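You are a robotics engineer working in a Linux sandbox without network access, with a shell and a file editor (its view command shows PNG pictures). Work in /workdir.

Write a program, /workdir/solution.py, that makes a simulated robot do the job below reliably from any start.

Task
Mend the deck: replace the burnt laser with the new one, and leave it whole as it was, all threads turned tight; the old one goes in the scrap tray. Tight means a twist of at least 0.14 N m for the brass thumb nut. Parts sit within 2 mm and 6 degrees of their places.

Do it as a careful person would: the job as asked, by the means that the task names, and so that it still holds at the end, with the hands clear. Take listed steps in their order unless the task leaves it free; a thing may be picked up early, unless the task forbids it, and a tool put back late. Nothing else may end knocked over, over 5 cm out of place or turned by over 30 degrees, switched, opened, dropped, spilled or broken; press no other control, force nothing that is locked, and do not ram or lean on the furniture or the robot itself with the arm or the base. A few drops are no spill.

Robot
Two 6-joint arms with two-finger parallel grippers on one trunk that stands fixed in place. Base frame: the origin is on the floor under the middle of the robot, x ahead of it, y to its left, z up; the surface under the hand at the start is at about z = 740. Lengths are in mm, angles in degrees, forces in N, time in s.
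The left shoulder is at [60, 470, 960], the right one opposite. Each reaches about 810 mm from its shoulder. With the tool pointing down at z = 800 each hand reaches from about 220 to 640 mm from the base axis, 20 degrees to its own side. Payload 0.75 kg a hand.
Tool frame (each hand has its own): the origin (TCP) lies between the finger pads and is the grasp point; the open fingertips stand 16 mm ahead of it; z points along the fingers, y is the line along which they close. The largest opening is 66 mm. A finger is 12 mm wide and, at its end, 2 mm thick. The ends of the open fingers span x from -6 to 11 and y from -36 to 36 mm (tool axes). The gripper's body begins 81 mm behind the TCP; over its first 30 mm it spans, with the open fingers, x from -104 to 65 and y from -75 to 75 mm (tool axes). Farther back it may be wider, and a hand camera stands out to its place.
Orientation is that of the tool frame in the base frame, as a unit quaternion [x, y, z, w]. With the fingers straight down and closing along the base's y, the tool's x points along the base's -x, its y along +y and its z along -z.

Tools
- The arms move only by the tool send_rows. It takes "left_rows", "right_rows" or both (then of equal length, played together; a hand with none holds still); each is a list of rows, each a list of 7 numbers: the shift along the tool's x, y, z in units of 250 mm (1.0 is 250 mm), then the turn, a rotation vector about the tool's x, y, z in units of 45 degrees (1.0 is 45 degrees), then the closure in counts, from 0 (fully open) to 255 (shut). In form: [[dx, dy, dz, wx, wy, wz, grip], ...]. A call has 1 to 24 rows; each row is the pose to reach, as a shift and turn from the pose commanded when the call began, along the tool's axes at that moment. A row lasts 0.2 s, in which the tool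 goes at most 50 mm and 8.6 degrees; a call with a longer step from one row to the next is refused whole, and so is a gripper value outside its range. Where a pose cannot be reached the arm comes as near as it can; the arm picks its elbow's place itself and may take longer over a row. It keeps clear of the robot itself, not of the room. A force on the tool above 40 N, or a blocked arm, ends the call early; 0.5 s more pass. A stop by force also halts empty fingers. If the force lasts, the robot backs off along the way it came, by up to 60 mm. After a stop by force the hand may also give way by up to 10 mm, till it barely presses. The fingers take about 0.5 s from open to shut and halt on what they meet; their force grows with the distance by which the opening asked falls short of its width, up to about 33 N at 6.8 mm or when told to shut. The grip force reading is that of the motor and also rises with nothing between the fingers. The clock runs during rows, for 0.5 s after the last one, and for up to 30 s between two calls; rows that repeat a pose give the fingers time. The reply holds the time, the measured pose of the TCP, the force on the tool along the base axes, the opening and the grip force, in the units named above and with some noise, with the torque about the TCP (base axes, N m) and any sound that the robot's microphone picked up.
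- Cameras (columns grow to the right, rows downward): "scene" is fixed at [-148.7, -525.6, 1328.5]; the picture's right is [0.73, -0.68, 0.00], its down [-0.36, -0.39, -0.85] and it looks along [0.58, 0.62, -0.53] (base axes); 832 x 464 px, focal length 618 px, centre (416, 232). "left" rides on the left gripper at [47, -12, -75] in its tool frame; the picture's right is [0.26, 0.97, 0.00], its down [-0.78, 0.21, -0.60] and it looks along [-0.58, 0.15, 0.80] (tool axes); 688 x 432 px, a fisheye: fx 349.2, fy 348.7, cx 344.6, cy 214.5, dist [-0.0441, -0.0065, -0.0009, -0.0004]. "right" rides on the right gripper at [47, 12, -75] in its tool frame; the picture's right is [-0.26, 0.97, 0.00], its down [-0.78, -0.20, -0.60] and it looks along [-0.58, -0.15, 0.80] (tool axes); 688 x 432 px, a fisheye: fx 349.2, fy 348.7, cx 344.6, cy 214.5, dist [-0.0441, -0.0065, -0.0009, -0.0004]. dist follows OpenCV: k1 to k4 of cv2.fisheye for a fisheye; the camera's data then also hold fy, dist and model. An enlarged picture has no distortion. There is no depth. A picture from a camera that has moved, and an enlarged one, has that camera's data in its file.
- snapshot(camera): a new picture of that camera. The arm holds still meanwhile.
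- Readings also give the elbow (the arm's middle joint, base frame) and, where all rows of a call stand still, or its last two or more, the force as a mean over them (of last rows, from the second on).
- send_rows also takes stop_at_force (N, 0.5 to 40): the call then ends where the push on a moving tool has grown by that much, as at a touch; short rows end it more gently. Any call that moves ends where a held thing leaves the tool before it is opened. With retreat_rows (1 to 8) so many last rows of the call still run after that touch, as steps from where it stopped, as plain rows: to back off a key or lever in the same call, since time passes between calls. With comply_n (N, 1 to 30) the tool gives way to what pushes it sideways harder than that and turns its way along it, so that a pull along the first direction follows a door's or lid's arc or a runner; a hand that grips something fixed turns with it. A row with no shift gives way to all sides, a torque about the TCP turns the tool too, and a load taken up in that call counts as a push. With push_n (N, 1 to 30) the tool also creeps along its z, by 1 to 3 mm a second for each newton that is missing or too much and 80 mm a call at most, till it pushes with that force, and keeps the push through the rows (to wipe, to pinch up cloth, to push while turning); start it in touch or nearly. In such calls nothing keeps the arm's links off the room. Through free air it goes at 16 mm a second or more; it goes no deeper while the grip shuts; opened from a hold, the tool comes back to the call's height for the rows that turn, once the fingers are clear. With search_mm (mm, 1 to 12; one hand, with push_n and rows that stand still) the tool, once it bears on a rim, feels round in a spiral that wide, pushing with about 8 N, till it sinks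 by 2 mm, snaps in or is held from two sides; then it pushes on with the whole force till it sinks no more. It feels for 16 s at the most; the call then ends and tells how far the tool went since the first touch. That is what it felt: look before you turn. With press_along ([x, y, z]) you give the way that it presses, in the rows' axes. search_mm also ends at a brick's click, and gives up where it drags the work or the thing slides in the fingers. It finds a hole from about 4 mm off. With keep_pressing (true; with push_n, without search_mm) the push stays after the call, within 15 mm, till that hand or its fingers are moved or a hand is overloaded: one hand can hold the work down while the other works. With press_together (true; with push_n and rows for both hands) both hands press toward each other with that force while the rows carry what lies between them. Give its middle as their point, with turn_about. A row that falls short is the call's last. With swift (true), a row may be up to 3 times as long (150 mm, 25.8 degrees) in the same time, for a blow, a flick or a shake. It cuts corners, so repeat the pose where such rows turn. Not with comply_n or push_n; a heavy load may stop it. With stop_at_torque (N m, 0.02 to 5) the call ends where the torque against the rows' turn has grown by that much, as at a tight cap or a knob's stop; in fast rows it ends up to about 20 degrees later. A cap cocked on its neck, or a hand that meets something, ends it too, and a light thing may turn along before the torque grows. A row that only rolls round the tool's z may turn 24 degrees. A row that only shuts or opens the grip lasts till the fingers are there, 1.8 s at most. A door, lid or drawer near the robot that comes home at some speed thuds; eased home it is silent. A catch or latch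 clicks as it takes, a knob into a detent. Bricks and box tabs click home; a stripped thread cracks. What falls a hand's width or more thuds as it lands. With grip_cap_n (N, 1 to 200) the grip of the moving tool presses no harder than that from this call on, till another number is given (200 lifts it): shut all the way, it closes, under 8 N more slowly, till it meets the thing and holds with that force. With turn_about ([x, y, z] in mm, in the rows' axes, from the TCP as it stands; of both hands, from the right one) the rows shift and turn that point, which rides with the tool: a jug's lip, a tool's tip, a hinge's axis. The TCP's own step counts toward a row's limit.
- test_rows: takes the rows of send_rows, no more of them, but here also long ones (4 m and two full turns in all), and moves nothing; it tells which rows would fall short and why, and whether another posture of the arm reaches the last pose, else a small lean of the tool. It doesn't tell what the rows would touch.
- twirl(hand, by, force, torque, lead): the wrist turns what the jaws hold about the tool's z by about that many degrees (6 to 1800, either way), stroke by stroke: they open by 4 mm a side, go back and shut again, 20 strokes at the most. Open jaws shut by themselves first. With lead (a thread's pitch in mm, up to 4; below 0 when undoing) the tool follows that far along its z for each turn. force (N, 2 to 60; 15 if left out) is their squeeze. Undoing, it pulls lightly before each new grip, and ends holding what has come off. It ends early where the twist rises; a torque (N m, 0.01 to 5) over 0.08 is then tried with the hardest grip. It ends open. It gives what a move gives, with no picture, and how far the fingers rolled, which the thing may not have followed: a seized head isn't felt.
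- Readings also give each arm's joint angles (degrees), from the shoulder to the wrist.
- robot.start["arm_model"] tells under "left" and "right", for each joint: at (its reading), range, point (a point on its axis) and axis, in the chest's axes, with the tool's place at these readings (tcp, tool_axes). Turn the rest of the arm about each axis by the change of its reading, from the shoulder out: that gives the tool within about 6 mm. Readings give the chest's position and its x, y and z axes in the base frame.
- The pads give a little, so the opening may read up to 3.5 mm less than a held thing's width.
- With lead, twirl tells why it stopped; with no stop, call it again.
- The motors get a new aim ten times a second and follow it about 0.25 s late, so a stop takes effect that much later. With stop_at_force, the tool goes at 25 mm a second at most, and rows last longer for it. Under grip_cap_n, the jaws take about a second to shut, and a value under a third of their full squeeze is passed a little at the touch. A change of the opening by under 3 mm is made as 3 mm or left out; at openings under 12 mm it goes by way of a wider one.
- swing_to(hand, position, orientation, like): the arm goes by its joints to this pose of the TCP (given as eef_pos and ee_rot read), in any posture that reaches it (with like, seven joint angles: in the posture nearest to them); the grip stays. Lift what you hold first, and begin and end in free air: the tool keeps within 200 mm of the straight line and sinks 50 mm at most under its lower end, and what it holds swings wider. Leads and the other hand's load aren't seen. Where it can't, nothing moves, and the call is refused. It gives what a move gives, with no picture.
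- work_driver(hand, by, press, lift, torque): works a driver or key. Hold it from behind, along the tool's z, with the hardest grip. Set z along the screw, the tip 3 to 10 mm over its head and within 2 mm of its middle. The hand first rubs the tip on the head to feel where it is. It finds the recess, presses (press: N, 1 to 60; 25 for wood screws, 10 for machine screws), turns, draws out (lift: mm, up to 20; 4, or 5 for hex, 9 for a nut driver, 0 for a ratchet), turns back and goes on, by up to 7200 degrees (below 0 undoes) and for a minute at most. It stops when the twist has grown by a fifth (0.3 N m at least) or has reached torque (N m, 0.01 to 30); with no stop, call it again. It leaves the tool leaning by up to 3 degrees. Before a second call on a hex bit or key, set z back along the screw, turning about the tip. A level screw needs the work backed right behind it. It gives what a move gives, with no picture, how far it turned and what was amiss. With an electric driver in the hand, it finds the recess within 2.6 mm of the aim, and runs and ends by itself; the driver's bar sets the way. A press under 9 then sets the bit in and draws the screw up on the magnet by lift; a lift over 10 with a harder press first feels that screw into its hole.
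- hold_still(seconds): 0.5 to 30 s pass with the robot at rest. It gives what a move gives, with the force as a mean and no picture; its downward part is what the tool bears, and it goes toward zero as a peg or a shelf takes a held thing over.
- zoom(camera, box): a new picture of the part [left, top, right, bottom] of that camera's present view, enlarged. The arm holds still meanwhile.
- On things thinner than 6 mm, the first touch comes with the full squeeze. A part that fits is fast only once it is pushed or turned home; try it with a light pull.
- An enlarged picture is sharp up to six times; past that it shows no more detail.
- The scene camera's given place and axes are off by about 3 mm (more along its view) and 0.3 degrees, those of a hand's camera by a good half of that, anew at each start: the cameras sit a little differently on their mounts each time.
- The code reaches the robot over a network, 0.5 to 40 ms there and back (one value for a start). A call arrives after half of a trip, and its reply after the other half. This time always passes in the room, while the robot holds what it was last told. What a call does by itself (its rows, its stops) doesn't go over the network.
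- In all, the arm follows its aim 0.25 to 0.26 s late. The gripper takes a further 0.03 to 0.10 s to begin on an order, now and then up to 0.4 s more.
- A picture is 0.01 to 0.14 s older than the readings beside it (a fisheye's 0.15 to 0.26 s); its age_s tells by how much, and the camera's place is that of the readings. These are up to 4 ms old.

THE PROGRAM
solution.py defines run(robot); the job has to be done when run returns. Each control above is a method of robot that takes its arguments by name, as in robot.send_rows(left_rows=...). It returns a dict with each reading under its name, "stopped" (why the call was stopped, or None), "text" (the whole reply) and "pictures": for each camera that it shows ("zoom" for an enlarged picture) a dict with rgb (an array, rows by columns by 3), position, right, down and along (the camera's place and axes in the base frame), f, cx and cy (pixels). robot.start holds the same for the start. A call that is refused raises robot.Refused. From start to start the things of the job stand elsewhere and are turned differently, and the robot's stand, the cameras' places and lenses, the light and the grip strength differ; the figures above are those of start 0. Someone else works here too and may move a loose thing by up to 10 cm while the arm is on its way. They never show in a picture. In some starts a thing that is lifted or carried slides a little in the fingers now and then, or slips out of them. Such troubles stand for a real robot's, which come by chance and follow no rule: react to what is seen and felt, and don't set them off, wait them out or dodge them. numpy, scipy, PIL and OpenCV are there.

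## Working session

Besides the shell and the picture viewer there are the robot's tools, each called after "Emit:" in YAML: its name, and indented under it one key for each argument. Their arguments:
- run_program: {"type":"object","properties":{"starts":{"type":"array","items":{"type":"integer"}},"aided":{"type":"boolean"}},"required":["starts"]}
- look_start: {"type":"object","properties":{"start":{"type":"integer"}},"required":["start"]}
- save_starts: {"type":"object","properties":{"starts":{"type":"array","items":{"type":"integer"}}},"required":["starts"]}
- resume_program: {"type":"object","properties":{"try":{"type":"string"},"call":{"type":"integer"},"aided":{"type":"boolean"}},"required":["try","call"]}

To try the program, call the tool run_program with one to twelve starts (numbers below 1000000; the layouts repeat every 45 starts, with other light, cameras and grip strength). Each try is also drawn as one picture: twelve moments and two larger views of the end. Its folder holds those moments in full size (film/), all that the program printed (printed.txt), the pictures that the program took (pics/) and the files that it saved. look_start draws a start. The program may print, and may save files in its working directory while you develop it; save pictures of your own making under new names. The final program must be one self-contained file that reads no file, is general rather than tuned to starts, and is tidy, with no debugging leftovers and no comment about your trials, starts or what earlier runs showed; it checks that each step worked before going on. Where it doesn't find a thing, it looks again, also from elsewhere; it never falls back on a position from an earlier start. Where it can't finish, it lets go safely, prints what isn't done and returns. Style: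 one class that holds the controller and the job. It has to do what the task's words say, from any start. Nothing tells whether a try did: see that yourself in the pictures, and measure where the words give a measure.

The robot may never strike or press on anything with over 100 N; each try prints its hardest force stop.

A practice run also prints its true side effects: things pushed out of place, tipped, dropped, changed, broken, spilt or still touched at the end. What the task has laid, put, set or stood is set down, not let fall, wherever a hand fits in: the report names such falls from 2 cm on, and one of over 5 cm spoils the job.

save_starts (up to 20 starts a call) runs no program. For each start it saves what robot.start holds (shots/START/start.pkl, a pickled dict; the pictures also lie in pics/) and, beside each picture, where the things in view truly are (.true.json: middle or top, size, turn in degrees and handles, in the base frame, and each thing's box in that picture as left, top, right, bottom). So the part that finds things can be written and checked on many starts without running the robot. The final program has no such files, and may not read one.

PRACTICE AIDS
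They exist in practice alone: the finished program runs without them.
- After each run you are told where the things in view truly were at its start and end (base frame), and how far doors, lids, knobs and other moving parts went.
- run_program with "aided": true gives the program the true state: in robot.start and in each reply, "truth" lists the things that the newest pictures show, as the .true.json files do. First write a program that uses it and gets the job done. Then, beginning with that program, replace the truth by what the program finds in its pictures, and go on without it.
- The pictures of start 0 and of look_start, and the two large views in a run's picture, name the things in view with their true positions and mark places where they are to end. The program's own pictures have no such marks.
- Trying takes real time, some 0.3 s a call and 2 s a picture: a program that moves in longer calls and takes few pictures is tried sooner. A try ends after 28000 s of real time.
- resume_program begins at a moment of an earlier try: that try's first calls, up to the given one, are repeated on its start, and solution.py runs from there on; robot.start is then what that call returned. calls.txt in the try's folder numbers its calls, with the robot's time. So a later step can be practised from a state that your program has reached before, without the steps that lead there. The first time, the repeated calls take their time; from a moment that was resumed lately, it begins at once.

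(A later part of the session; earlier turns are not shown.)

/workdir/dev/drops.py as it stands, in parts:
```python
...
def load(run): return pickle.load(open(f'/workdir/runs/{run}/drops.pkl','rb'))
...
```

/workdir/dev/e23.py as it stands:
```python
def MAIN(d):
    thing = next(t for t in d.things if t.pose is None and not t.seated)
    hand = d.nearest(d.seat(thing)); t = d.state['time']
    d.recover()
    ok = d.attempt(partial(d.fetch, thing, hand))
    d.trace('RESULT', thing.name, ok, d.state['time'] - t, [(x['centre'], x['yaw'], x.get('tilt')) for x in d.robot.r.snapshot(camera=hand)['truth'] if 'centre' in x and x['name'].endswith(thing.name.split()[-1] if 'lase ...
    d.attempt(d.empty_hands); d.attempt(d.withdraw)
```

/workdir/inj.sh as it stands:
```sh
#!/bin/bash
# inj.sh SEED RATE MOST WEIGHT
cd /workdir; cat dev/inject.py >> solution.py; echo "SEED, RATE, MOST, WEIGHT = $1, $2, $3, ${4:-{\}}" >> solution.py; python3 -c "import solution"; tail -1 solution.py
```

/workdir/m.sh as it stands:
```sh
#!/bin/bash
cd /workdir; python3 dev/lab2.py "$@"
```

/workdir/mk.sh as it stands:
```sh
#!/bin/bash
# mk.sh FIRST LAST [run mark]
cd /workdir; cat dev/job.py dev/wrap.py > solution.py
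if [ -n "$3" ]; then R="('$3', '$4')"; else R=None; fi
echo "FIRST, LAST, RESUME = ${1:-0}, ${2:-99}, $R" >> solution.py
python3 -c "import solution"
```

Emit:
run_program:
  starts: [188,175,177,178,181,184,195,180,182,183,185,189]
  aided: true

```text
start 188: the program ran to its end; ended at 805 s after 652 calls; force stops 0; side effects: none; picture: runs/061_start188/film.png
truly, at the start (base frame, mm): new laser middle [488.0, -283.0, 756.0], turned -29.0 degrees; clamp bridge middle [515.0, -90.0, 798.0], turned -90.0 degrees; laser clip middle [515.0, -126.0, 782.0], turned -90.0 degrees; brass thumb nut middle [515.0, -20.0, 808.0], turned -90.0 degrees; brass thumb nut middle [515.0, -160.0, 808.0], turned -90.0 degrees; burnt laser middle [515.0, -116.0, 776.0], turned -90.0 degrees; scrap tray top [505.0, 77.0, 752.0], turned 64.0 degrees; scrap tray middle [505.0, 77.0, 759.0], turned 64.0 degrees; blue job tray middle [475.0, -90.0, 767.0], turned -90.0 degrees; drive deck chassis middle [515.0, -90.0, 779.0], turned -90.0 degrees; leaflet middle [730.0, -90.0, 873.0], turned -90.0 degrees
truly, at the end (base frame, mm): new laser middle [518.0, -119.0, 776.0], turned -89.0 degrees; clamp bridge middle [518.0, -94.0, 798.0], turned -89.0 degrees; laser clip middle [519.0, -129.0, 782.0], turned -89.0 degrees; brass thumb nut middle [517.0, -23.0, 808.0], turned -2.0 degrees; brass thumb nut middle [519.0, -163.0, 808.0], turned -23.0 degrees; burnt laser middle [508.0, 73.0, 760.0], turned -80.0 degrees; scrap tray top [505.0, 77.0, 752.0], turned 64.0 degrees; blue job tray middle [475.0, -90.0, 767.0], turned -90.0 degrees; drive deck chassis middle [518.0, -93.0, 779.0], turned -89.0 degrees; scrap tray middle [505.0, 77.0, 759.0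], turned 64.0 degrees
The deck is mended.

start 175: the program ran to its end; ended at 841 s after 677 calls; force stops 0; side effects: none; picture: runs/061_start175/film.png
truly, at the start (base frame, mm): new laser middle [404.0, -219.0, 756.0], turned 94.0 degrees; clamp bridge middle [465.0, -90.0, 798.0], turned -90.0 degrees; laser clip middle [465.0, -126.0, 782.0], turned -90.0 degrees; brass thumb nut middle [465.0, -20.0, 808.0], turned -90.0 degrees; brass thumb nut middle [465.0, -160.0, 808.0], turned -90.0 degrees; burnt laser middle [465.0, -116.0, 776.0], turned -90.0 degrees; scrap tray top [480.0, 125.0, 752.0], turned -90.0 degrees; scrap tray middle [480.0, 125.0, 759.0], turned -90.0 degrees; blue job tray middle [425.0, -90.0, 767.0], turned -90.0 degrees; drive deck chassis middle [465.0, -90.0, 779.0], turned -90.0 degrees; leaflet middle [680.0, -90.0, 873.0], turned -90.0 degrees
truly, at the end (base frame, mm): new laser middle [461.0, -109.0, 776.0], turned -90.0 degrees; clamp bridge middle [460.0, -84.0, 798.0], turned -90.0 degrees; laser clip middle [461.0, -120.0, 782.0], turned -90.0 degrees; brass thumb nut middle [460.0, -14.0, 808.0], turned -14.0 degrees; brass thumb nut middle [461.0, -154.0, 808.0], turned -10.0 degrees; burnt laser middle [480.0, 125.0, 760.0], turned -89.0 degrees; scrap tray top [480.0, 125.0, 752.0], turned -90.0 degrees; scrap tray middle [480.0, 125.0, 759.0], turned -90.0 degrees; blue job tray middle [425.0, -90.0, 767.0], turned -90.0 degrees; drive deck chassis middle [460.0, -84.0, 779.0], turned -90.0 degrees
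10 s: the deck is not where it was
21 s: the deck is not where it was
33 s: the deck is not where it was
44 s: the deck is not where it was
56 s: the deck is not where it was
The deck is mended.

start 177: the program ran to its end; ended at 840 s after 665 calls; force stops 0; side effects: none; picture: runs/061_start177/film.png
truly, at the start (base frame, mm): new laser middle [419.0, -133.0, 762.0], turned 130.0 degrees; clamp bridge middle [365.0, 10.0, 798.0], turned -90.0 degrees; laser clip middle [365.0, -26.0, 782.0], turned -90.0 degrees; brass thumb nut middle [365.0, 80.0, 808.0], turned -90.0 degrees; brass thumb nut middle [365.0, -60.0, 808.0], turned -90.0 degrees; burnt laser middle [365.0, -16.0, 776.0], turned -90.0 degrees; scrap tray top [337.0, 171.0, 752.0], turned 85.0 degrees; scrap tray middle [337.0, 171.0, 759.0], turned 85.0 degrees; drive deck chassis middle [365.0, 10.0, 779.0], turned -90.0 degrees; blue job tray middle [325.0, 10.0, 767.0], turned -90.0 degrees; leaflet middle [580.0, 10.0, 873.0], turned -90.0 degrees
truly, at the end (base frame, mm): new laser middle [355.0, -15.0, 776.0], turned -90.0 degrees; clamp bridge middle [355.0, 11.0, 798.0], turned -90.0 degrees; laser clip middle [355.0, -25.0, 782.0], turned -90.0 degrees; brass thumb nut middle [356.0, 81.0, 808.0], turned -17.0 degrees; brass thumb nut middle [355.0, -59.0, 808.0], turned -19.0 degrees; burnt laser middle [338.0, 169.0, 760.0], turned -90.0 degrees; scrap tray top [337.0, 171.0, 752.0], turned 85.0 degrees; scrap tray middle [337.0, 171.0, 759.0], turned 85.0 degrees; white parts box inner wall middle [272.0, -700.0, 741.0], turned to 0.0 degrees (shut 90.0, open 0.0); white parts box wall top middle [272.0, -725.0, 741.0], turned to -0.0 degrees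 (shut 90.0, open 0.0); white parts box left front ear middle [381.0, -749.0, 741.0], turned to -0.0 degrees (shut 90.0, open 0.0); white parts box front wall middle [272.0, -751.0, 741.0], turned to -0.0 degrees (shut 90.0, open 0.0)
truly, parts that move: white parts box inner wall turns from 90 (shut) to 0 (open) degrees: 0 at the start, 0 to 0 on the way, 0 at the end; white parts box wall top turns from 90 (shut) to 0 (open) degrees: -0 at the start, -0 to -0 on the way, -0 at the end; white parts box left front ear turns from 90 (shut) to 0 (open) degrees: -0 at the start, -0 to -0 on the way, -0 at the end; white parts box front wall turns from 90 (shut) to 0 (open) degrees: -0 at the start, -0 to -0 on the way, -0 at the end
The deck is mended.

start 178: the program ran to its end; ended at 870 s after 701 calls; force stops 0; side effects: none; picture: runs/061_start178/film.png
truly, at the start (base frame, mm): new laser middle [427.0, -110.0, 756.0], turned -87.0 degrees; clamp bridge middle [365.0, 10.0, 798.0], turned -90.0 degrees; laser clip middle [365.0, -26.0, 782.0], turned -90.0 degrees; brass thumb nut middle [365.0, 80.0, 808.0], turned -90.0 degrees; brass thumb nut middle [365.0, -60.0, 808.0], turned -90.0 degrees; burnt laser middle [365.0, -16.0, 776.0], turned -90.0 degrees; scrap tray top [349.0, 177.0, 752.0], turned 72.0 degrees; scrap tray middle [349.0, 177.0, 759.0], turned 72.0 degrees; drive deck chassis middle [365.0, 10.0, 779.0], turned -90.0 degrees; blue job tray middle [325.0, 10.0, 767.0], turned -90.0 degrees; leaflet middle [580.0, 10.0, 873.0], turned -90.0 degrees
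truly, at the end (base frame, mm): new laser middle [361.0, -16.0, 776.0], turned -90.0 degrees; clamp bridge middle [361.0, 9.0, 798.0], turned -90.0 degrees; laser clip middle [362.0, -26.0, 782.0], turned -90.0 degrees; brass thumb nut middle [361.0, 80.0, 808.0], turned 9.0 degrees; brass thumb nut middle [362.0, -60.0, 808.0], turned -19.0 degrees; burnt laser middle [348.0, 175.0, 760.0], turned -89.0 degrees; scrap tray top [349.0, 177.0, 752.0], turned 72.0 degrees; scrap tray middle [349.0, 177.0, 759.0], turned 72.0 degrees; white parts box inner wall middle [272.0, -700.0, 741.0], turned to 0.0 degrees (shut 90.0, open 0.0); white parts box wall top middle [272.0, -725.0, 741.0], turned to -0.0 degrees (shut 90.0, open 0.0); white parts box left front ear middle [381.0, -749.0, 741.0], turned to -0.0 degrees (shut 90.0, open 0.0); white parts box front wall middle [272.0, -751.0, 741.0], turned to -0.0 degrees (shut 90.0, open 0.0)
truly, parts that move: white parts box inner wall turns from 90 (shut) to 0 (open) degrees: 0 at the start, 0 to 0 on the way, 0 at the end; white parts box wall top turns from 90 (shut) to 0 (open) degrees: -0 at the start, -0 to -0 on the way, -0 at the end; white parts box left front ear turns from 90 (shut) to 0 (open) degrees: -0 at the start, -0 to -0 on the way, -0 at the end; white parts box front wall turns from 90 (shut) to 0 (open) degrees: -0 at the start, -0 to -0 on the way, -0 at the end; white parts box right front ear turns from 90 (shut) to 0 (open) degrees: -0 at the start, -0 to -0 on the way, -0 at the end
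444 s: the bridge slipped from the left hand
The deck is mended.

start 181: the program ran to its end; ended at 842 s after 682 calls; force stops 0; side effects: none; picture: runs/061_start181/film.png
truly, at the start (base frame, mm): new laser middle [425.0, -249.0, 756.0], turned -167.0 degrees; clamp bridge middle [465.0, -40.0, 798.0], turned -90.0 degrees; laser clip middle [465.0, -76.0, 782.0], turned -90.0 degrees; brass thumb nut middle [465.0, 30.0, 808.0], turned -90.0 degrees; brass thumb nut middle [465.0, -110.0, 808.0], turned -90.0 degrees; burnt laser middle [465.0, -66.0, 776.0], turned -90.0 degrees; scrap tray top [480.0, 175.0, 752.0], turned -90.0 degrees; blue job tray middle [425.0, -40.0, 767.0], turned -90.0 degrees; drive deck chassis middle [465.0, -40.0, 779.0], turned -90.0 degrees; scrap tray middle [480.0, 175.0, 759.0], turned -90.0 degrees; leaflet middle [680.0, -40.0, 873.0], turned -90.0 degrees
truly, at the end (base frame, mm): new laser middle [462.0, -63.0, 776.0], turned -89.0 degrees; clamp bridge middle [461.0, -38.0, 798.0], turned -89.0 degrees; laser clip middle [462.0, -74.0, 782.0], turned -89.0 degrees; brass thumb nut middle [460.0, 32.0, 808.0], turned -12.0 degrees; brass thumb nut middle [463.0, -108.0, 808.0], turned -3.0 degrees; burnt laser middle [481.0, 173.0, 760.0], turned -79.0 degrees; scrap tray top [480.0, 175.0, 752.0], turned -90.0 degrees; scrap tray middle [480.0, 175.0, 759.0], turned -90.0 degrees; white parts box inner wall middle [372.0, -750.0, 741.0], turned to 0.0 degrees (shut 90.0, open 0.0); blue job tray middle [425.0, -40.0, 767.0], turned -90.0 degrees
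truly, parts that move: white parts box inner wall turns from 90 (shut) to 0 (open) degrees: 0 at the start, 0 to 0 on the way, 0 at the end; white parts box wall top turns from 90 (shut) to 0 (open) degrees: -0 at the start, -0 to -0 on the way, -0 at the end
332 s: the burnt laser slipped from the left hand
The deck is mended.

start 184: the program ran to its end; ended at 822 s after 667 calls; force stops 0; side effects: none; picture: runs/061_start184/film.png
truly, at the start (base frame, mm): new laser middle [515.0, -304.0, 756.0], turned -49.0 degrees; clamp bridge middle [465.0, -40.0, 798.0], turned -90.0 degrees; laser clip middle [465.0, -76.0, 782.0], turned -90.0 degrees; brass thumb nut middle [465.0, 30.0, 808.0], turned -90.0 degrees; brass thumb nut middle [465.0, -110.0, 808.0], turned -90.0 degrees; burnt laser middle [465.0, -66.0, 776.0], turned -90.0 degrees; scrap tray top [480.0, 175.0, 752.0], turned -90.0 degrees; scrap tray middle [480.0, 175.0, 759.0], turned -90.0 degrees; blue job tray middle [425.0, -40.0, 767.0], turned -90.0 degrees; drive deck chassis middle [465.0, -40.0, 779.0], turned -90.0 degrees; leaflet middle [680.0, -40.0, 873.0], turned -90.0 degrees
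truly, at the end (base frame, mm): new laser middle [454.0, -56.0, 776.0], turned -88.0 degrees; clamp bridge middle [454.0, -31.0, 798.0], turned -88.0 degrees; laser clip middle [454.0, -67.0, 782.0], turned -88.0 degrees; brass thumb nut middle [451.0, 39.0, 808.0], turned -9.0 degrees; brass thumb nut middle [455.0, -101.0, 808.0], turned 24.0 degrees; burnt laser middle [481.0, 174.0, 760.0], turned -89.0 degrees; scrap tray top [480.0, 175.0, 752.0], turned -90.0 degrees; scrap tray middle [480.0, 175.0, 759.0], turned -90.0 degrees; white parts box inner wall middle [372.0, -750.0, 741.0], turned to 0.0 degrees (shut 90.0, open 0.0); blue job tray middle [425.0, -40.0, 767.0], turned -90.0 degrees; white parts box wall top middle [372.0, -775.0, 741.0], turned to -0.0 degrees (shut 90.0, open 0.0)
truly, parts that move: white parts box inner wall turns from 90 (shut) to 0 (open) degrees: 0 at the start, 0 to 0 on the way, 0 at the end; white parts box wall top turns from 90 (shut) to 0 (open) degrees: -0 at the start, -0 to -0 on the way, -0 at the end
469 s: the right nut is not where it was
The deck is mended.

start 195: the program ran to its end; ended at 785 s after 659 calls; force stops 0; side effects: none; picture: runs/061_start195/film.png
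truly, at the start (base frame, mm): new laser middle [501.0, -308.0, 756.0], turned 52.0 degrees; clamp bridge middle [465.0, -40.0, 798.0], turned -90.0 degrees; laser clip middle [465.0, -76.0, 782.0], turned -90.0 degrees; brass thumb nut middle [465.0, 30.0, 808.0], turned -90.0 degrees; brass thumb nut middle [465.0, -110.0, 808.0], turned -90.0 degrees; burnt laser middle [465.0, -66.0, 776.0], turned -90.0 degrees; scrap tray top [480.0, 175.0, 752.0], turned -90.0 degrees; scrap tray middle [480.0, 175.0, 759.0], turned -90.0 degrees; blue job tray middle [425.0, -40.0, 767.0], turned -90.0 degrees; drive deck chassis middle [465.0, -40.0, 779.0], turned -90.0 degrees; leaflet middle [682.0, -59.0, 873.0], turned -90.0 degrees
truly, at the end (base frame, mm): new laser middle [462.0, -64.0, 776.0], turned -89.0 degrees; clamp bridge middle [463.0, -37.0, 798.0], turned -89.0 degrees; laser clip middle [463.0, -74.0, 782.0], turned -89.0 degrees; brass thumb nut middle [461.0, 32.0, 808.0], turned -17.0 degrees; brass thumb nut middle [464.0, -108.0, 808.0], turned -9.0 degrees; burnt laser middle [481.0, 175.0, 760.0], turned -91.0 degrees; scrap tray top [480.0, 175.0, 752.0], turned -90.0 degrees; scrap tray middle [480.0, 175.0, 759.0], turned -90.0 degrees; white parts box inner wall middle [372.0, -750.0, 741.0], turned to 0.0 degrees (shut 90.0, open 0.0); blue job tray middle [425.0, -40.0, 767.0], turned -90.0 degrees; drive deck chassis middle [462.0, -38.0, 779.0], turned -89.0 degrees
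truly, parts that move: white parts box inner wall turns from 90 (shut) to 0 (open) degrees: 0 at the start, 0 to 0 on the way, 0 at the end; white parts box wall top turns from 90 (shut) to 0 (open) degrees: -0 at the start, -0 to -0 on the way, -0 at the end
506 s: the right nut did not enter its seat
The deck is mended.

start 180: the program ran to its end; ended at 867 s after 667 calls; force stops 0; side effects: none; picture: runs/061_start180/film.png
truly, at the start (base frame, mm): new laser middle [345.0, -270.0, 756.0], turned -145.0 degrees; clamp bridge middle [365.0, -40.0, 798.0], turned -90.0 degrees; laser clip middle [365.0, -76.0, 782.0], turned -90.0 degrees; brass thumb nut middle [365.0, 30.0, 808.0], turned -90.0 degrees; brass thumb nut middle [365.0, -110.0, 808.0], turned -90.0 degrees; burnt laser middle [365.0, -66.0, 776.0], turned -90.0 degrees; scrap tray top [380.0, 175.0, 752.0], turned -90.0 degrees; scrap tray middle [380.0, 175.0, 759.0], turned -90.0 degrees; drive deck chassis middle [365.0, -40.0, 779.0], turned -90.0 degrees; blue job tray middle [325.0, -40.0, 767.0], turned -90.0 degrees; leaflet middle [583.0, -13.0, 873.0], turned -89.0 degrees
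truly, at the end (base frame, mm): new laser middle [374.0, -71.0, 776.0], turned -90.0 degrees; clamp bridge middle [373.0, -46.0, 798.0], turned -89.0 degrees; laser clip middle [374.0, -81.0, 782.0], turned -90.0 degrees; brass thumb nut middle [373.0, 25.0, 808.0], turned -29.0 degrees; brass thumb nut middle [374.0, -115.0, 808.0], turned -18.0 degrees; burnt laser middle [381.0, 173.0, 760.0], turned -88.0 degrees; scrap tray top [380.0, 175.0, 752.0], turned -90.0 degrees; scrap tray middle [380.0, 175.0, 759.0], turned -90.0 degrees; drive deck chassis middle [373.0, -45.0, 779.0], turned -90.0 degrees; white parts box inner wall middle [272.0, -750.0, 741.0], turned to 0.0 degrees (shut 90.0, open 0.0); blue job tray middle [325.0, -40.0, 767.0], turned -90.0 degrees
truly, parts that move: white parts box inner wall turns from 90 (shut) to 0 (open) degrees: 0 at the start, 0 to 0 on the way, 0 at the end
332 s: the new laser is not where it was
The deck is mended.

start 182: the program ran to its end; ended at 742 s after 622 calls; force stops 0; side effects: none; picture: runs/061_start182/film.png
truly, at the start (base frame, mm): new laser middle [379.0, -258.0, 756.0], turned -55.0 degrees; clamp bridge middle [365.0, -40.0, 798.0], turned -90.0 degrees; laser clip middle [365.0, -76.0, 782.0], turned -90.0 degrees; brass thumb nut middle [365.0, 30.0, 808.0], turned -90.0 degrees; brass thumb nut middle [365.0, -110.0, 808.0], turned -90.0 degrees; burnt laser middle [365.0, -66.0, 776.0], turned -90.0 degrees; scrap tray top [380.0, 175.0, 752.0], turned -90.0 degrees; leaflet middle [580.0, -40.0, 873.0], turned -90.0 degrees; drive deck chassis middle [365.0, -40.0, 779.0], turned -90.0 degrees; scrap tray middle [380.0, 175.0, 759.0], turned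 -90.0 degrees; blue job tray middle [325.0, -40.0, 767.0], turned -90.0 degrees
truly, at the end (base frame, mm): new laser middle [360.0, -64.0, 776.0], turned -89.0 degrees; clamp bridge middle [360.0, -38.0, 798.0], turned -89.0 degrees; laser clip middle [360.0, -75.0, 782.0], turned -89.0 degrees; brass thumb nut middle [359.0, 31.0, 808.0], turned -21.0 degrees; brass thumb nut middle [361.0, -109.0, 808.0], turned -14.0 degrees; burnt laser middle [381.0, 174.0, 760.0], turned -89.0 degrees; scrap tray top [380.0, 175.0, 752.0], turned -90.0 degrees; scrap tray middle [380.0, 175.0, 759.0], turned -90.0 degrees; white parts box inner wall middle [272.0, -750.0, 741.0], turned to 0.0 degrees (shut 90.0, open 0.0); drive deck chassis middle [360.0, -39.0, 779.0], turned -89.0 degrees; blue job tray middle [325.0, -40.0, 767.0], turned -90.0 degrees; white parts box wall top middle [272.0, -775.0, 741.0], turned to -0.0 degrees (shut 90.0, open 0.0)
truly, parts that move: white parts box inner wall turns from 90 (shut) to 0 (open) degrees: 0 at the start, 0 to 0 on the way, 0 at the end; white parts box wall top turns from 90 (shut) to 0 (open) degrees: -0 at the start, -0 to -0 on the way, -0 at the end
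The deck is mended.

start 183: the program ran to its end; ended at 771 s after 603 calls; force stops 0; side effects: none; picture: runs/061_start183/film.png
truly, at the start (base frame, mm): new laser middle [370.0, -191.0, 760.0], turned 9.0 degrees; clamp bridge middle [365.0, -40.0, 798.0], turned -90.0 degrees; laser clip middle [365.0, -76.0, 782.0], turned -90.0 degrees; brass thumb nut middle [365.0, 30.0, 808.0], turned -90.0 degrees; brass thumb nut middle [365.0, -110.0, 808.0], turned -90.0 degrees; burnt laser middle [365.0, -66.0, 776.0], turned -90.0 degrees; scrap tray top [380.0, 175.0, 752.0], turned -90.0 degrees; scrap tray middle [380.0, 175.0, 759.0], turned -90.0 degrees; drive deck chassis middle [365.0, -40.0, 779.0], turned -90.0 degrees; blue job tray middle [325.0, -40.0, 767.0], turned -90.0 degrees; leaflet middle [580.0, -40.0, 873.0], turned -90.0 degrees
truly, at the end (base frame, mm): new laser middle [369.0, -69.0, 776.0], turned -89.0 degrees; clamp bridge middle [368.0, -43.0, 798.0], turned -89.0 degrees; laser clip middle [369.0, -79.0, 782.0], turned -89.0 degrees; brass thumb nut middle [367.0, 27.0, 808.0], turned -18.0 degrees; brass thumb nut middle [370.0, -113.0, 808.0], turned -15.0 degrees; burnt laser middle [382.0, 176.0, 760.0], turned -89.0 degrees; scrap tray top [380.0, 175.0, 752.0], turned -90.0 degrees; scrap tray middle [380.0, 175.0, 759.0], turned -90.0 degrees; white parts box inner wall middle [272.0, -750.0, 741.0], turned to 0.0 degrees (shut 90.0, open 0.0); drive deck chassis middle [368.0, -43.0, 779.0], turned -89.0 degrees; blue job tray middle [325.0, -40.0, 767.0], turned -90.0 degrees; white parts box wall top middle [272.0, -775.0, 741.0], turned to -0.0 degrees (shut 90.0, open 0.0)
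truly, parts that move: white parts box inner wall turns from 90 (shut) to 0 (open) degrees: 0 at the start, 0 to 0 on the way, 0 at the end; white parts box wall top turns from 90 (shut) to 0 (open) degrees: -0 at the start, -0 to -0 on the way, -0 at the end
The deck is mended.

start 185: the program ran to its end; ended at 1116 s after 786 calls; force stops 1, the hardest at 40 N; side effects: none; picture: runs/061_start185/film.png
truly, at the start (base frame, mm): new laser middle [472.0, -114.0, 756.0], turned 85.0 degrees; clamp bridge middle [415.0, 10.0, 798.0], turned -90.0 degrees; laser clip middle [415.0, -26.0, 782.0], turned -90.0 degrees; brass thumb nut middle [415.0, 80.0, 808.0], turned -90.0 degrees; brass thumb nut middle [415.0, -60.0, 808.0], turned -90.0 degrees; burnt laser middle [415.0, -16.0, 776.0], turned -90.0 degrees; scrap tray top [430.0, 225.0, 752.0], turned -90.0 degrees; drive deck chassis middle [415.0, 10.0, 779.0], turned -90.0 degrees; blue job tray middle [375.0, 10.0, 767.0], turned -90.0 degrees; scrap tray middle [430.0, 225.0, 759.0], turned -90.0 degrees; leaflet middle [633.0, 32.0, 873.0], turned -90.0 degrees
truly, at the end (base frame, mm): new laser middle [411.0, -17.0, 776.0], turned -90.0 degrees; clamp bridge middle [412.0, 8.0, 798.0], turned -90.0 degrees; laser clip middle [411.0, -28.0, 782.0], turned -90.0 degrees; brass thumb nut middle [412.0, 78.0, 808.0], turned -13.0 degrees; brass thumb nut middle [411.0, -62.0, 808.0], turned -13.0 degrees; burnt laser middle [434.0, 224.0, 760.0], turned -88.0 degrees; scrap tray top [430.0, 225.0, 752.0], turned -90.0 degrees; scrap tray middle [430.0, 225.0, 759.0], turned -90.0 degrees; white parts box inner wall middle [322.0, -700.0, 741.0], turned to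 0.0 degrees (shut 90.0, open 0.0); white parts box wall top middle [322.0, -725.0, 741.0], turned to -0.0 degrees (shut 90.0, open 0.0); white parts box front wall middle [322.0, -751.0, 741.0], turned to -0.0 degrees (shut 90.0, open 0.0); white parts box left front ear middle [431.0, -749.0, 741.0], turned to -0.0 degrees (shut 90.0, open 0.0); white parts box right front ear middle [213.0, -749.0, 741.0], turned to -0.0 degrees (shut 90.0, open 0.0)
truly, parts that move: white parts box inner wall turns from 90 (shut) to 0 (open) degrees: 0 at the start, 0 to 0 on the way, 0 at the end; white parts box wall top turns from 90 (shut) to 0 (open) degrees: -0 at the start, -0 to -0 on the way, -0 at the end; white parts box front wall turns from 90 (shut) to 0 (open) degrees: -0 at the start, -0 to -0 on the way, -0 at the end; white parts box left front ear turns from 90 (shut) to 0 (open) degrees: -0 at the start, -0 to -0 on the way, -0 at the end; white parts box right front ear turns from 90 (shut) to 0 (open) degrees: -0 at the start, -0 to -0 on the way, -0 at the end
412 s: the new laser is not where it was
539 s: the fingers did not get round the new laser
595 s: stopped in row 4 (left hand): the force on the tool passed its limit at 40 N (the readings are from after the stop); the commanded pose is now the measured one
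The deck is mended.

start 189: the program ran to its end; ended at 784 s after 627 calls; force stops 0; side effects: none; picture: runs/061_start189/film.png
truly, at the start (base frame, mm): new laser middle [316.0, -221.0, 756.0], turned 19.0 degrees; clamp bridge middle [365.0, -40.0, 798.0], turned -90.0 degrees; laser clip middle [365.0, -76.0, 782.0], turned -90.0 degrees; brass thumb nut middle [365.0, 30.0, 808.0], turned -90.0 degrees; brass thumb nut middle [365.0, -110.0, 808.0], turned -90.0 degrees; burnt laser middle [365.0, -66.0, 776.0], turned -90.0 degrees; scrap tray top [380.0, 175.0, 752.0], turned -90.0 degrees; scrap tray middle [380.0, 175.0, 759.0], turned -90.0 degrees; drive deck chassis middle [365.0, -40.0, 779.0], turned -90.0 degrees; blue job tray middle [325.0, -40.0, 767.0], turned -90.0 degrees; leaflet middle [580.0, -40.0, 873.0], turned -90.0 degrees
truly, at the end (base frame, mm): new laser middle [364.0, -67.0, 776.0], turned -89.0 degrees; clamp bridge middle [364.0, -41.0, 798.0], turned -89.0 degrees; laser clip middle [364.0, -77.0, 782.0], turned -89.0 degrees; brass thumb nut middle [362.0, 29.0, 808.0], turned -10.0 degrees; brass thumb nut middle [365.0, -111.0, 808.0], turned -23.0 degrees; burnt laser middle [380.0, 175.0, 760.0], turned -90.0 degrees; scrap tray top [380.0, 175.0, 752.0], turned -90.0 degrees; scrap tray middle [380.0, 175.0, 759.0], turned -90.0 degrees; white parts box inner wall middle [272.0, -750.0, 741.0], turned to 0.0 degrees (shut 90.0, open 0.0); drive deck chassis middle [363.0, -41.0, 779.0], turned -89.0 degrees; blue job tray middle [325.0, -40.0, 767.0], turned -90.0 degrees; white parts box wall top middle [272.0, -775.0, 741.0], turned to -0.0 degrees (shut 90.0, open 0.0)
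truly, parts that move: white parts box inner wall turns from 90 (shut) to 0 (open) degrees: 0 at the start, 0 to 0 on the way, 0 at the end; white parts box wall top turns from 90 (shut) to 0 (open) degrees: -0 at the start, -0 to -0 on the way, -0 at the end
The deck is mended.
```

```bash
cd /workdir; grep -v "recover" runs/061_start175/trace.txt | cut -c1-160 | head -32; echo; awk '/===== install new/,/===== install clip/' runs/061_start185/trace.txt | sed "s/brass thumb //g; s/clamp //g; s/drive deck chassis/deck/g; s/laser clip/clip/g; s/\.0\b//g; s/np.float64//g" | grep -v "   est" | cut -c1-230 | head -90
```

```text
   0.0 #0 ===== survey
   0.0 #0 find deck 0.66 [470.3  -85.85 748.  ] 0.23
   7.0 #6 calibrate left 0.86 [ 1.24 -0.62 -2.41]
  10.5 #9 deck left 115 0.47 [ -0.69 -46.64  -1.7 ] [ 1.73 -4.02  3.31]
  13.7 #12 find deck 0.66 [470.01 -85.96 748.  ] 0.21
  13.7 #13 find deck 0.66 [470.15 -85.96 748.  ] 0.21
  21.4 #17 deck left 115 0.46 [ -0.71 -46.03  -1.48] [ 1.66 -3.85  3.34]
  24.9 #20 find deck 0.66 [470.02 -86.02 748.  ] 0.21
  24.9 #21 find deck 0.66 [470.24 -85.91 748.  ] 0.19
  32.7 #25 deck left 115 0.46 [ -1.34 -45.6   -1.08] [ 1.61 -3.48  3.22]
  36.4 #28 find deck 0.66 [469.99 -86.07 748.  ] 0.25
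  36.4 #29 find deck 0.66 [470.11 -86.04 748.  ] 0.19
  44.2 #33 deck left 115 0.47 [  0.14 -46.95  -2.47] [ 1.84 -4.51  3.64]
  47.7 #36 find deck 0.66 [470.07 -86.01 748.  ] 0.25
  47.7 #37 find deck 0.66 [470.16 -85.91 748.  ] 0.21
  55.6 #41 deck left 115 0.47 [ -1.56 -45.02  -0.94] [ 1.15 -3.71  3.01]
  59.1 #44 find deck 0.66 [470.07 -85.84 748.  ] 0.15
  59.1 #45 find deck 0.66 [470.05 -85.95 748.  ] 0.23
  67.1 #49 deck left 115 0.68 [ -7.83 -27.34   9.29] [-3.46 -0.81 -0.96]
  67.1 #49     est [466.89 -84.43] 0.26 true ([465.0, -90.0], 0.0) [ 0.98  0.83 -0.97  1.41  3.21 -0.08]
  70.8 #52 scan scrap tray 1219 0.71 [480.02 133.01 747.41] -179.91
  70.8 #52 scan new laser 3179 0.67 [ 405.69 -214.24  747.95] -176.52
  80.1 #56 calibrate right 0.83 [ 1.1  -0.22 -2.41]
  83.6 #59 deck right 115 0.66 [ -4.11 -17.65  -0.72] [-1.89  2.67  2.3 ]
  83.6 #59     est [471.19 -82.04] 0.46 true ([465.0, -90.0], 0.0) [ 1.25  0.63 -0.74 -0.57 -3.29  3.43]
  88.0 #62 scan new laser 7828 0.69 [ 415.15 -212.63  748.48] -175.93
  88.0 #62 leaflet 127.81
  88.0 #62 ===== draw_near
  88.0 #62 shift [-60  45   0] 615.09 560.31
  95.1 #65 deck right 8 0.67 [-0.56  0.55 -0.85] [-0.13  0.04  0.02]
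  95.1 #65     est [471.54 -81.98] 0.56 true ([465.0, -90.0], 0.0) [ 1.11  0.51 -0.69 -0.49 -3.35  3.19]
  97.1 #68 deck right 8 0.67 [ 0.2  -0.33 -0.08] [ 0.04 -0.09  0.04]

 345.9 #256 ===== install new laser
 345.9 #256 grasp new laser [(38, 'right', (0))]
 355.6 #261 see new laser 0.74 [ 4.63 -0.8  -1.85] [ 1.05  0.95 -0.1 ]
 358.4 #264 see new laser 0.71 [ 0.6  -0.46  0.27] [-0.06 -0.46 -0.08]
 361.4 #267 settle 2 [-0.29  0.52 -0.46 -0.   -0.08  0.19]
 362.6 #268 clasp new laser 30.8
 364.9 #271 see new laser 0.71 [0.36 0.13 0.46] [-0.37 -0.2   0.01]
 367.5 #274 spot new laser (array([261., -35.]), (-93.71203889458047), (1.3222174192045192e-14), (1.7452781543202849))
 383.8 #279 lost 0 0
 386.6 #281 put new laser [-0.57 -0.2   0.47 -0.4   0.29 -0.1 ]
 390.1 #285 see new laser 0.73 [ 0.09 -0.45  0.14] [ 0.35  0.64 -0.04]
 390.1 #285 grasp new laser [(0, 'left', (0)), (76, 'right', (0))]
 408.7 #292 see new laser 0.77 [-0.61 -1.54  0.41] [ 0.54 -0.61 -0.99]
 411.5 #295 see new laser 0 [7.4  8.91 1.08] [ 0.5   0.2  -9.63]
 411.5 #295 !!!!! recover [('new laser', [258, -127, 756], -5, 0), ('bridge', [309, 216, 755], -118, 0), ('clip', [443, 153, 754], -89, 0), ('nut', [350, 158, 754], 15, 0), ('nut', [398, -86, 755], 24, 0), ('burnt laser', [433, 22
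 434.9 #308 examine new laser [263.68 -35.4  763.  ] 0.36 [293.45  -7.81 754.03] 110.92 gap -3.2 -12.73
 499.8 #321 examine new laser [ 257.5 -121.5  768. ] 0.82 [ 255.97 -119.6   755.19] 1.63 gap 57.88 -1.82
 499.8 #321 grasp new laser [(33, 'left', (7)), (43, 'right', (2))]
 530.3 #326 see new laser 0.77 [-2.95 -1.41  1.81] [ 0.77  0.98 -0.1 ]
 533.1 #329 see new laser 0.76 [-0.3   0.92  0.29] [-0.05  0.46 -0.17]
 538.8 #336 settle 5 [-1.46  1.06 -4.66  0.5   0.4   0.06]
 538.8 #336 !!!!! recover [('new laser', [258, -127, 756], -5, 0), ('bridge', [309, 216, 755], -118, 0), ('clip', [443, 153, 754], -89, 0), ('nut', [350, 158, 754], 15, 0), ('nut', [398, -86, 755], 24, 0), ('burnt laser', [433, 22
 561.5 #349 examine new laser [ 256.35 -122.72  763.  ] 0.82 [ 255.93 -120.35  756.12] 1.74 gap 58.73 -1.07
 561.5 #349 grasp new laser [(24, 'left', (8)), (44, 'right', (2))]
 590.5 #354 see new laser 0.77 [-1.61 -1.04  0.98] [ 1.35 -1.75 -1.06]
 593.3 #357 see new laser 0.76 [-0.86  0.67  0.15] [ 0.07  0.03 -0.12]
   #358 send_rows ['stopped in row 4 (left hand): the force on the tool passed its limit at 40 N (the readings are from after the stop); the commanded pose is now the measured one']
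 594.6 #358 !!!!! recover [('new laser', [258, -127, 756], -5, 0), ('bridge', [309, 216, 755], -118, 0), ('clip', [443, 153, 754], -89, 0), ('nut', [350, 158, 754], 15, 0), ('nut', [398, -86, 755], 24, 0), ('burnt laser', [433, 22
 619.9 #374 examine new laser [ 256.33 -123.06  763.  ] 0.82 [ 255.9  -119.65  756.03] 0.94 gap 58.17 -0.87
 619.9 #374 grasp new laser [(35, 'left', (8)), (46, 'right', (1))]
 645.4 #378 see new laser 0.78 [-2.36 -0.93  1.23] [ 0.44  0.19 -0.74]
 648.1 #381 see new laser 0.76 [-0.58  0.57  0.34] [ 0.31  0.18 -0.08]
 651.3 #384 settle 2 [-0.13  0.99 -0.55  0.26 -0.04 -0.03]
 653 #385 clasp new laser 31.6
 655.3 #388 see new laser 0.74 [ 0.13  0.77 -0.24] [-0.16  0.2   0.05]
 657.9 #391 spot new laser (array([255.,  91.]), (115.85177609898031), (1.0344338513937877e-14), (-4.606151246853887))
 661.5 #394 lost 0 0
 664.3 #396 put new laser [-1.01  0.16 -0.63  0.15  0.07  0.08]
 667.7 #400 see new laser 0.76 [-0.2  -0.35  0.23] [-0.04 -0.15  0.18]
 667.7 #400 grasp new laser [(15, 'left', (0)), (80, 'right', (0))]
 671.3 #404 see new laser 0.78 [ 0.1  -0.7  -0.69] [-0.04  0.01 -0.07]
 674.1 #407 see new laser 0.76 [-0.    0.75  0.46] [ 0.07  0.05 -0.05]
 676.4 #409 settle 1 [ 0.64  0.41  0.55 -0.   -0.04  0.08]
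 678 #410 clasp new laser 30.8
 680.3 #413 see new laser 0.75 [ 0.36  1.   -0.03] [0.16 0.05 0.13]
 682.9 #416 spot new laser (array([255.,  94.]), (86.19162315487978), (5.56541018678227e-14), (5.258327006895087))
 686 #419 lost 0 0
 688.8 #421 put new laser [ 0.42  0.21 -0.64  0.03  0.16  0.06]
 692.3 #425 see new laser 0.75 [-0.33 -0.59  0.11] [ 0.27 -0.03 -0.04]
 692.3 #425 grasp new laser [(8, 'left', (0)), (129, 'right', (0))]
 700.8 #430 see new laser 0.78 [ 0.51 -0.6  -0.67] [ 0.37 -0.14  0.13]
 703.3 #433 see new laser 0.76 [-0.55  0.81  0.3 ] [ 0.17  0.04 -0.19]
 707 #437 settle 3 [-0.24 -0.01 -0.11 -0.19 -0.24  0.12]
 708.3 #438 clasp new laser 30.8
 710.7 #441 see new laser 0.77 [ 0.57 -0.52  0.23] [-0.16  0.06 -0.01]
 721.8 #446 see new laser 0.77 [0.05 0.01 0.02] [-0.07 -0.17 -0.09]
 721.8 #447 deck left 8 0.7 [ 0.41  0.02 -0.09] [-0.14  0.08  0.12]
 725.4 #450 deck left 8 0.7 [-0.28 -0.28  0.22] [ 0.15 -0.01 -0.21]
 725.4 #451 see new laser 0.76 [ 0.02  0.01 -0.01] [ 0.02 -0.06 -0.02]
 727.1 #453 settle 2 [-0.05  0.38  0.17  0.5   0.15  0.06]
 728.1 #455 deck left 8 0.69 [-0.08  0.03 -0.23] [-0.03 -0.11  0.03]
 728.1 #456 see new laser 0.77 [-0.01 -0.01  0.01] [-0.02  0.04  0.01]
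 728.1 #456 hover [-0.06  0.23  0.34  0.49 -0.    0.08]
 730 #458 arc [ 0.61 -0.59 -4.08  0.33 -0.16  0.08]
 732.1 #460 down new laser [-0.11 -0.18 -0.6  -0.02  0.17  0.08]
 735.6 #464 deck left 8 0.67 [0.09 0.23 1.14] [ 0.15 -0.04 -0.01]
 735.6 #465 see new laser 0.78 [ 0.34  0.5  -0.31] [ 0.89 -0.24 -0.15]
 735.6 #465 ===== install clip
```

```bash
cd /workdir; cat rd.sh; python3 - <<'E'
import pickle,numpy as np
np.set_printoptions(precision=1,suppress=True,linewidth=200)
C=pickle.load(open('runs/061_start185/calls.pkl','rb'))
for c in C:
    if 324<=c['n']<=337 or 352<=c['n']<=359 or 376<=c['n']<=386:
        if c['name']=='send_rows': print(c['n'],len(c['args'].get('left_rows',[])),c['left_eef_pos'],c['left_ee_rot'],c['left_ft_force'],c['left_torque'],c['left_gripper_width'],c['left_elbow'],c.get('q'))
E
ls runs/061_start185/pics | grep scene | tr '\n' ' '; ./m.sh 061_start185 3 520 326 329 357
```

```text
#!/bin/bash
# rd.sh RUN N : resume at a drop
cd /workdir; ./mk.sh 0 99 $1 "drop $2"; ./inj.sh 1 0 0 >/dev/null; cat dev/e23.py >> solution.py
324 11 [244.8, -127.8, 852.9] [0.996, -0.028, 0.027, 0.081] [-7.7, 26.2, -1.8] [-0.09, -0.09, 0.05] 42.8 [145.9, 191.3, 1052.0] [-72.8  61.2  29.3  -0.1  79.7 110.4]
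327 6 [246.5, -133.8, 789.8] [0.996, -0.029, 0.019, 0.087] [-6.5, 16.7, 3.2] [0.24, -0.01, 0.01] 42.8 [149.9, 185.1, 1024.0] [-72.4  66.6  30.6  -1.3  72.6 111.2]
330 4 [247.2, -134.6, 775.1] [0.995, -0.028, 0.021, 0.091] [8.0, -23.6, -3.2] [0.26, 0.02, -0.06] 42.8 [149.9, 184.0, 1020.1] [-72.4  67.4  32.   -1.2  70.  111.1]
331 1 [246.8, -133.9, 775.0] [0.995, -0.027, 0.021, 0.091] [4.8, -13.0, -7.0] [-0.11, -0.07, -0.05] 42.8 [150.0, 184.0, 1021.9] [-72.5  67.   32.8  -1.2  69.6 111. ]
332 1 [245.8, -133.8, 775.8] [0.995, -0.027, 0.021, 0.09] [2.2, -8.0, -6.9] [-0.24, -0.1, -0.04] 42.8 [150.0, 184.0, 1021.9] [-72.6  66.9  32.8  -1.1  69.7 110.9]
333 1 [246.6, -136.4, 780.5] [0.995, -0.029, 0.023, 0.096] [10.3, -30.2, -5.5] [0.25, 0.15, 0.06] 42.8 [150.1, 184.9, 1023.9] [-72.5  66.6  32.5  -1.2  69.6 111.1]
334 1 [245.9, -135.5, 776.6] [0.995, -0.029, 0.023, 0.095] [4.3, -12.8, 1.5] [0.28, 0.04, -0.02] 42.8 [150.1, 184.9, 1023.9] [-72.6  66.6  33.3  -1.1  68.9 111. ]
335 1 [246.2, -133.6, 778.2] [0.995, -0.029, 0.023, 0.091] [9.4, -29.3, -6.7] [0.13, 0.14, 0.03] 42.8 [149.0, 184.9, 1026.0] [-72.6  66.3  33.5  -1.   69.5 111. ]
336 1 [247.1, -136.6, 783.9] [0.994, -0.03, 0.025, 0.098] [-3.9, 10.8, -4.6] [-0.28, -0.02, -0.02] 42.8 [149.1, 185.0, 1027.1] [-72.6  66.   33.1  -1.   69.3 111.2]
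352 11 [243.9, -126.6, 851.9] [0.995, -0.017, 0.025, 0.093] [-8.7, 28.9, -0.7] [-0.21, -0.13, 0.01] 42.8 [145.1, 196.1, 1066.0] [-72.7  58.2  35.4  -0.6  75.3 109.4]
355 6 [244.3, -132.3, 793.4] [0.997, -0.027, 0.013, 0.075] [-8.7, 25.0, 3.0] [0.22, -0.04, 0.02] 42.8 [149.9, 183.0, 1015.0] [-72.5  68.3  26.4  -1.4  76.7 110.8]
358 5 [247.1, -138.5, 798.5] [0.995, -0.031, 0.018, 0.089] [6.1, -16.4, 0.2] [0.25, 0.14, -0.01] 42.8 [151.0, 182.8, 1012.0] [-72.5  68.7  24.7  -1.5  76.3 111.3]
376 16 [247.4, -129.1, 854.5] [0.022, 0.995, -0.091, 0.03] [-8.5, 28.6, -1.0] [-0.22, 0.02, 0.01] 42.8 [147.0, 192.8, 1058.3] [-72.6  60.   31.5  -0.1  77.5 -70.1]
379 6 [250.5, -135.4, 795.5] [0.028, 0.995, -0.096, 0.029] [-10.1, 28.8, 0.9] [-0.22, -0.15, -0.03] 42.8 [149.8, 186.9, 1031.1] [-72.4  65.2  32.4  -0.5  70.8 -69. ]
382 6 [250.4, -139.4, 789.3] [0.027, 0.994, -0.103, 0.027] [-9.0, 26.5, 0.9] [-0.27, 0.02, 0.01] 42.8 [151.1, 185.0, 1024.9] [-72.4  66.5  31.2  -1.   70.1 -69. ]
383 1 [249.8, -136.5, 783.8] [0.028, 0.995, -0.096, 0.026] [-0.7, -3.1, 3.3] [-0.05, 0.03, 0.04] 42.8 [151.0, 185.0, 1023.8] [-72.4  66.7  31.7  -0.9  70.2 -68.9]
384 1 [250.5, -136.8, 780.1] [0.028, 0.995, -0.097, 0.026] [1.0, -5.2, 3.9] [0.29, 0.07, 0.0] 42.8 [150.9, 184.9, 1022.1] [-72.3  67.1  31.6  -0.9  69.8 -68.8]
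385 2 [249.7, -135.5, 777.1] [0.027, 0.995, -0.097, 0.025] [8.4, -25.8, 3.2] [0.52, 0.15, 0.02] 31.6 [151.0, 185.0, 1023.9] [-72.3  66.7  33.1  -1.   68.8 -68.9]
386 4 [249.3, -133.1, 786.4] [0.028, 0.995, -0.09, 0.023] [-1.4, 3.3, -6.4] [-0.3, 0.03, -0.02] 31.6 [150.9, 185.9, 1026.9] [-72.3  66.1  32.4  -1.   70.9 -68.8]
000_scene.json 000_scene.png 337_scene.json 337_scene.png 382_scene.json 382_scene.png 405_scene.json 405_scene.png 
```

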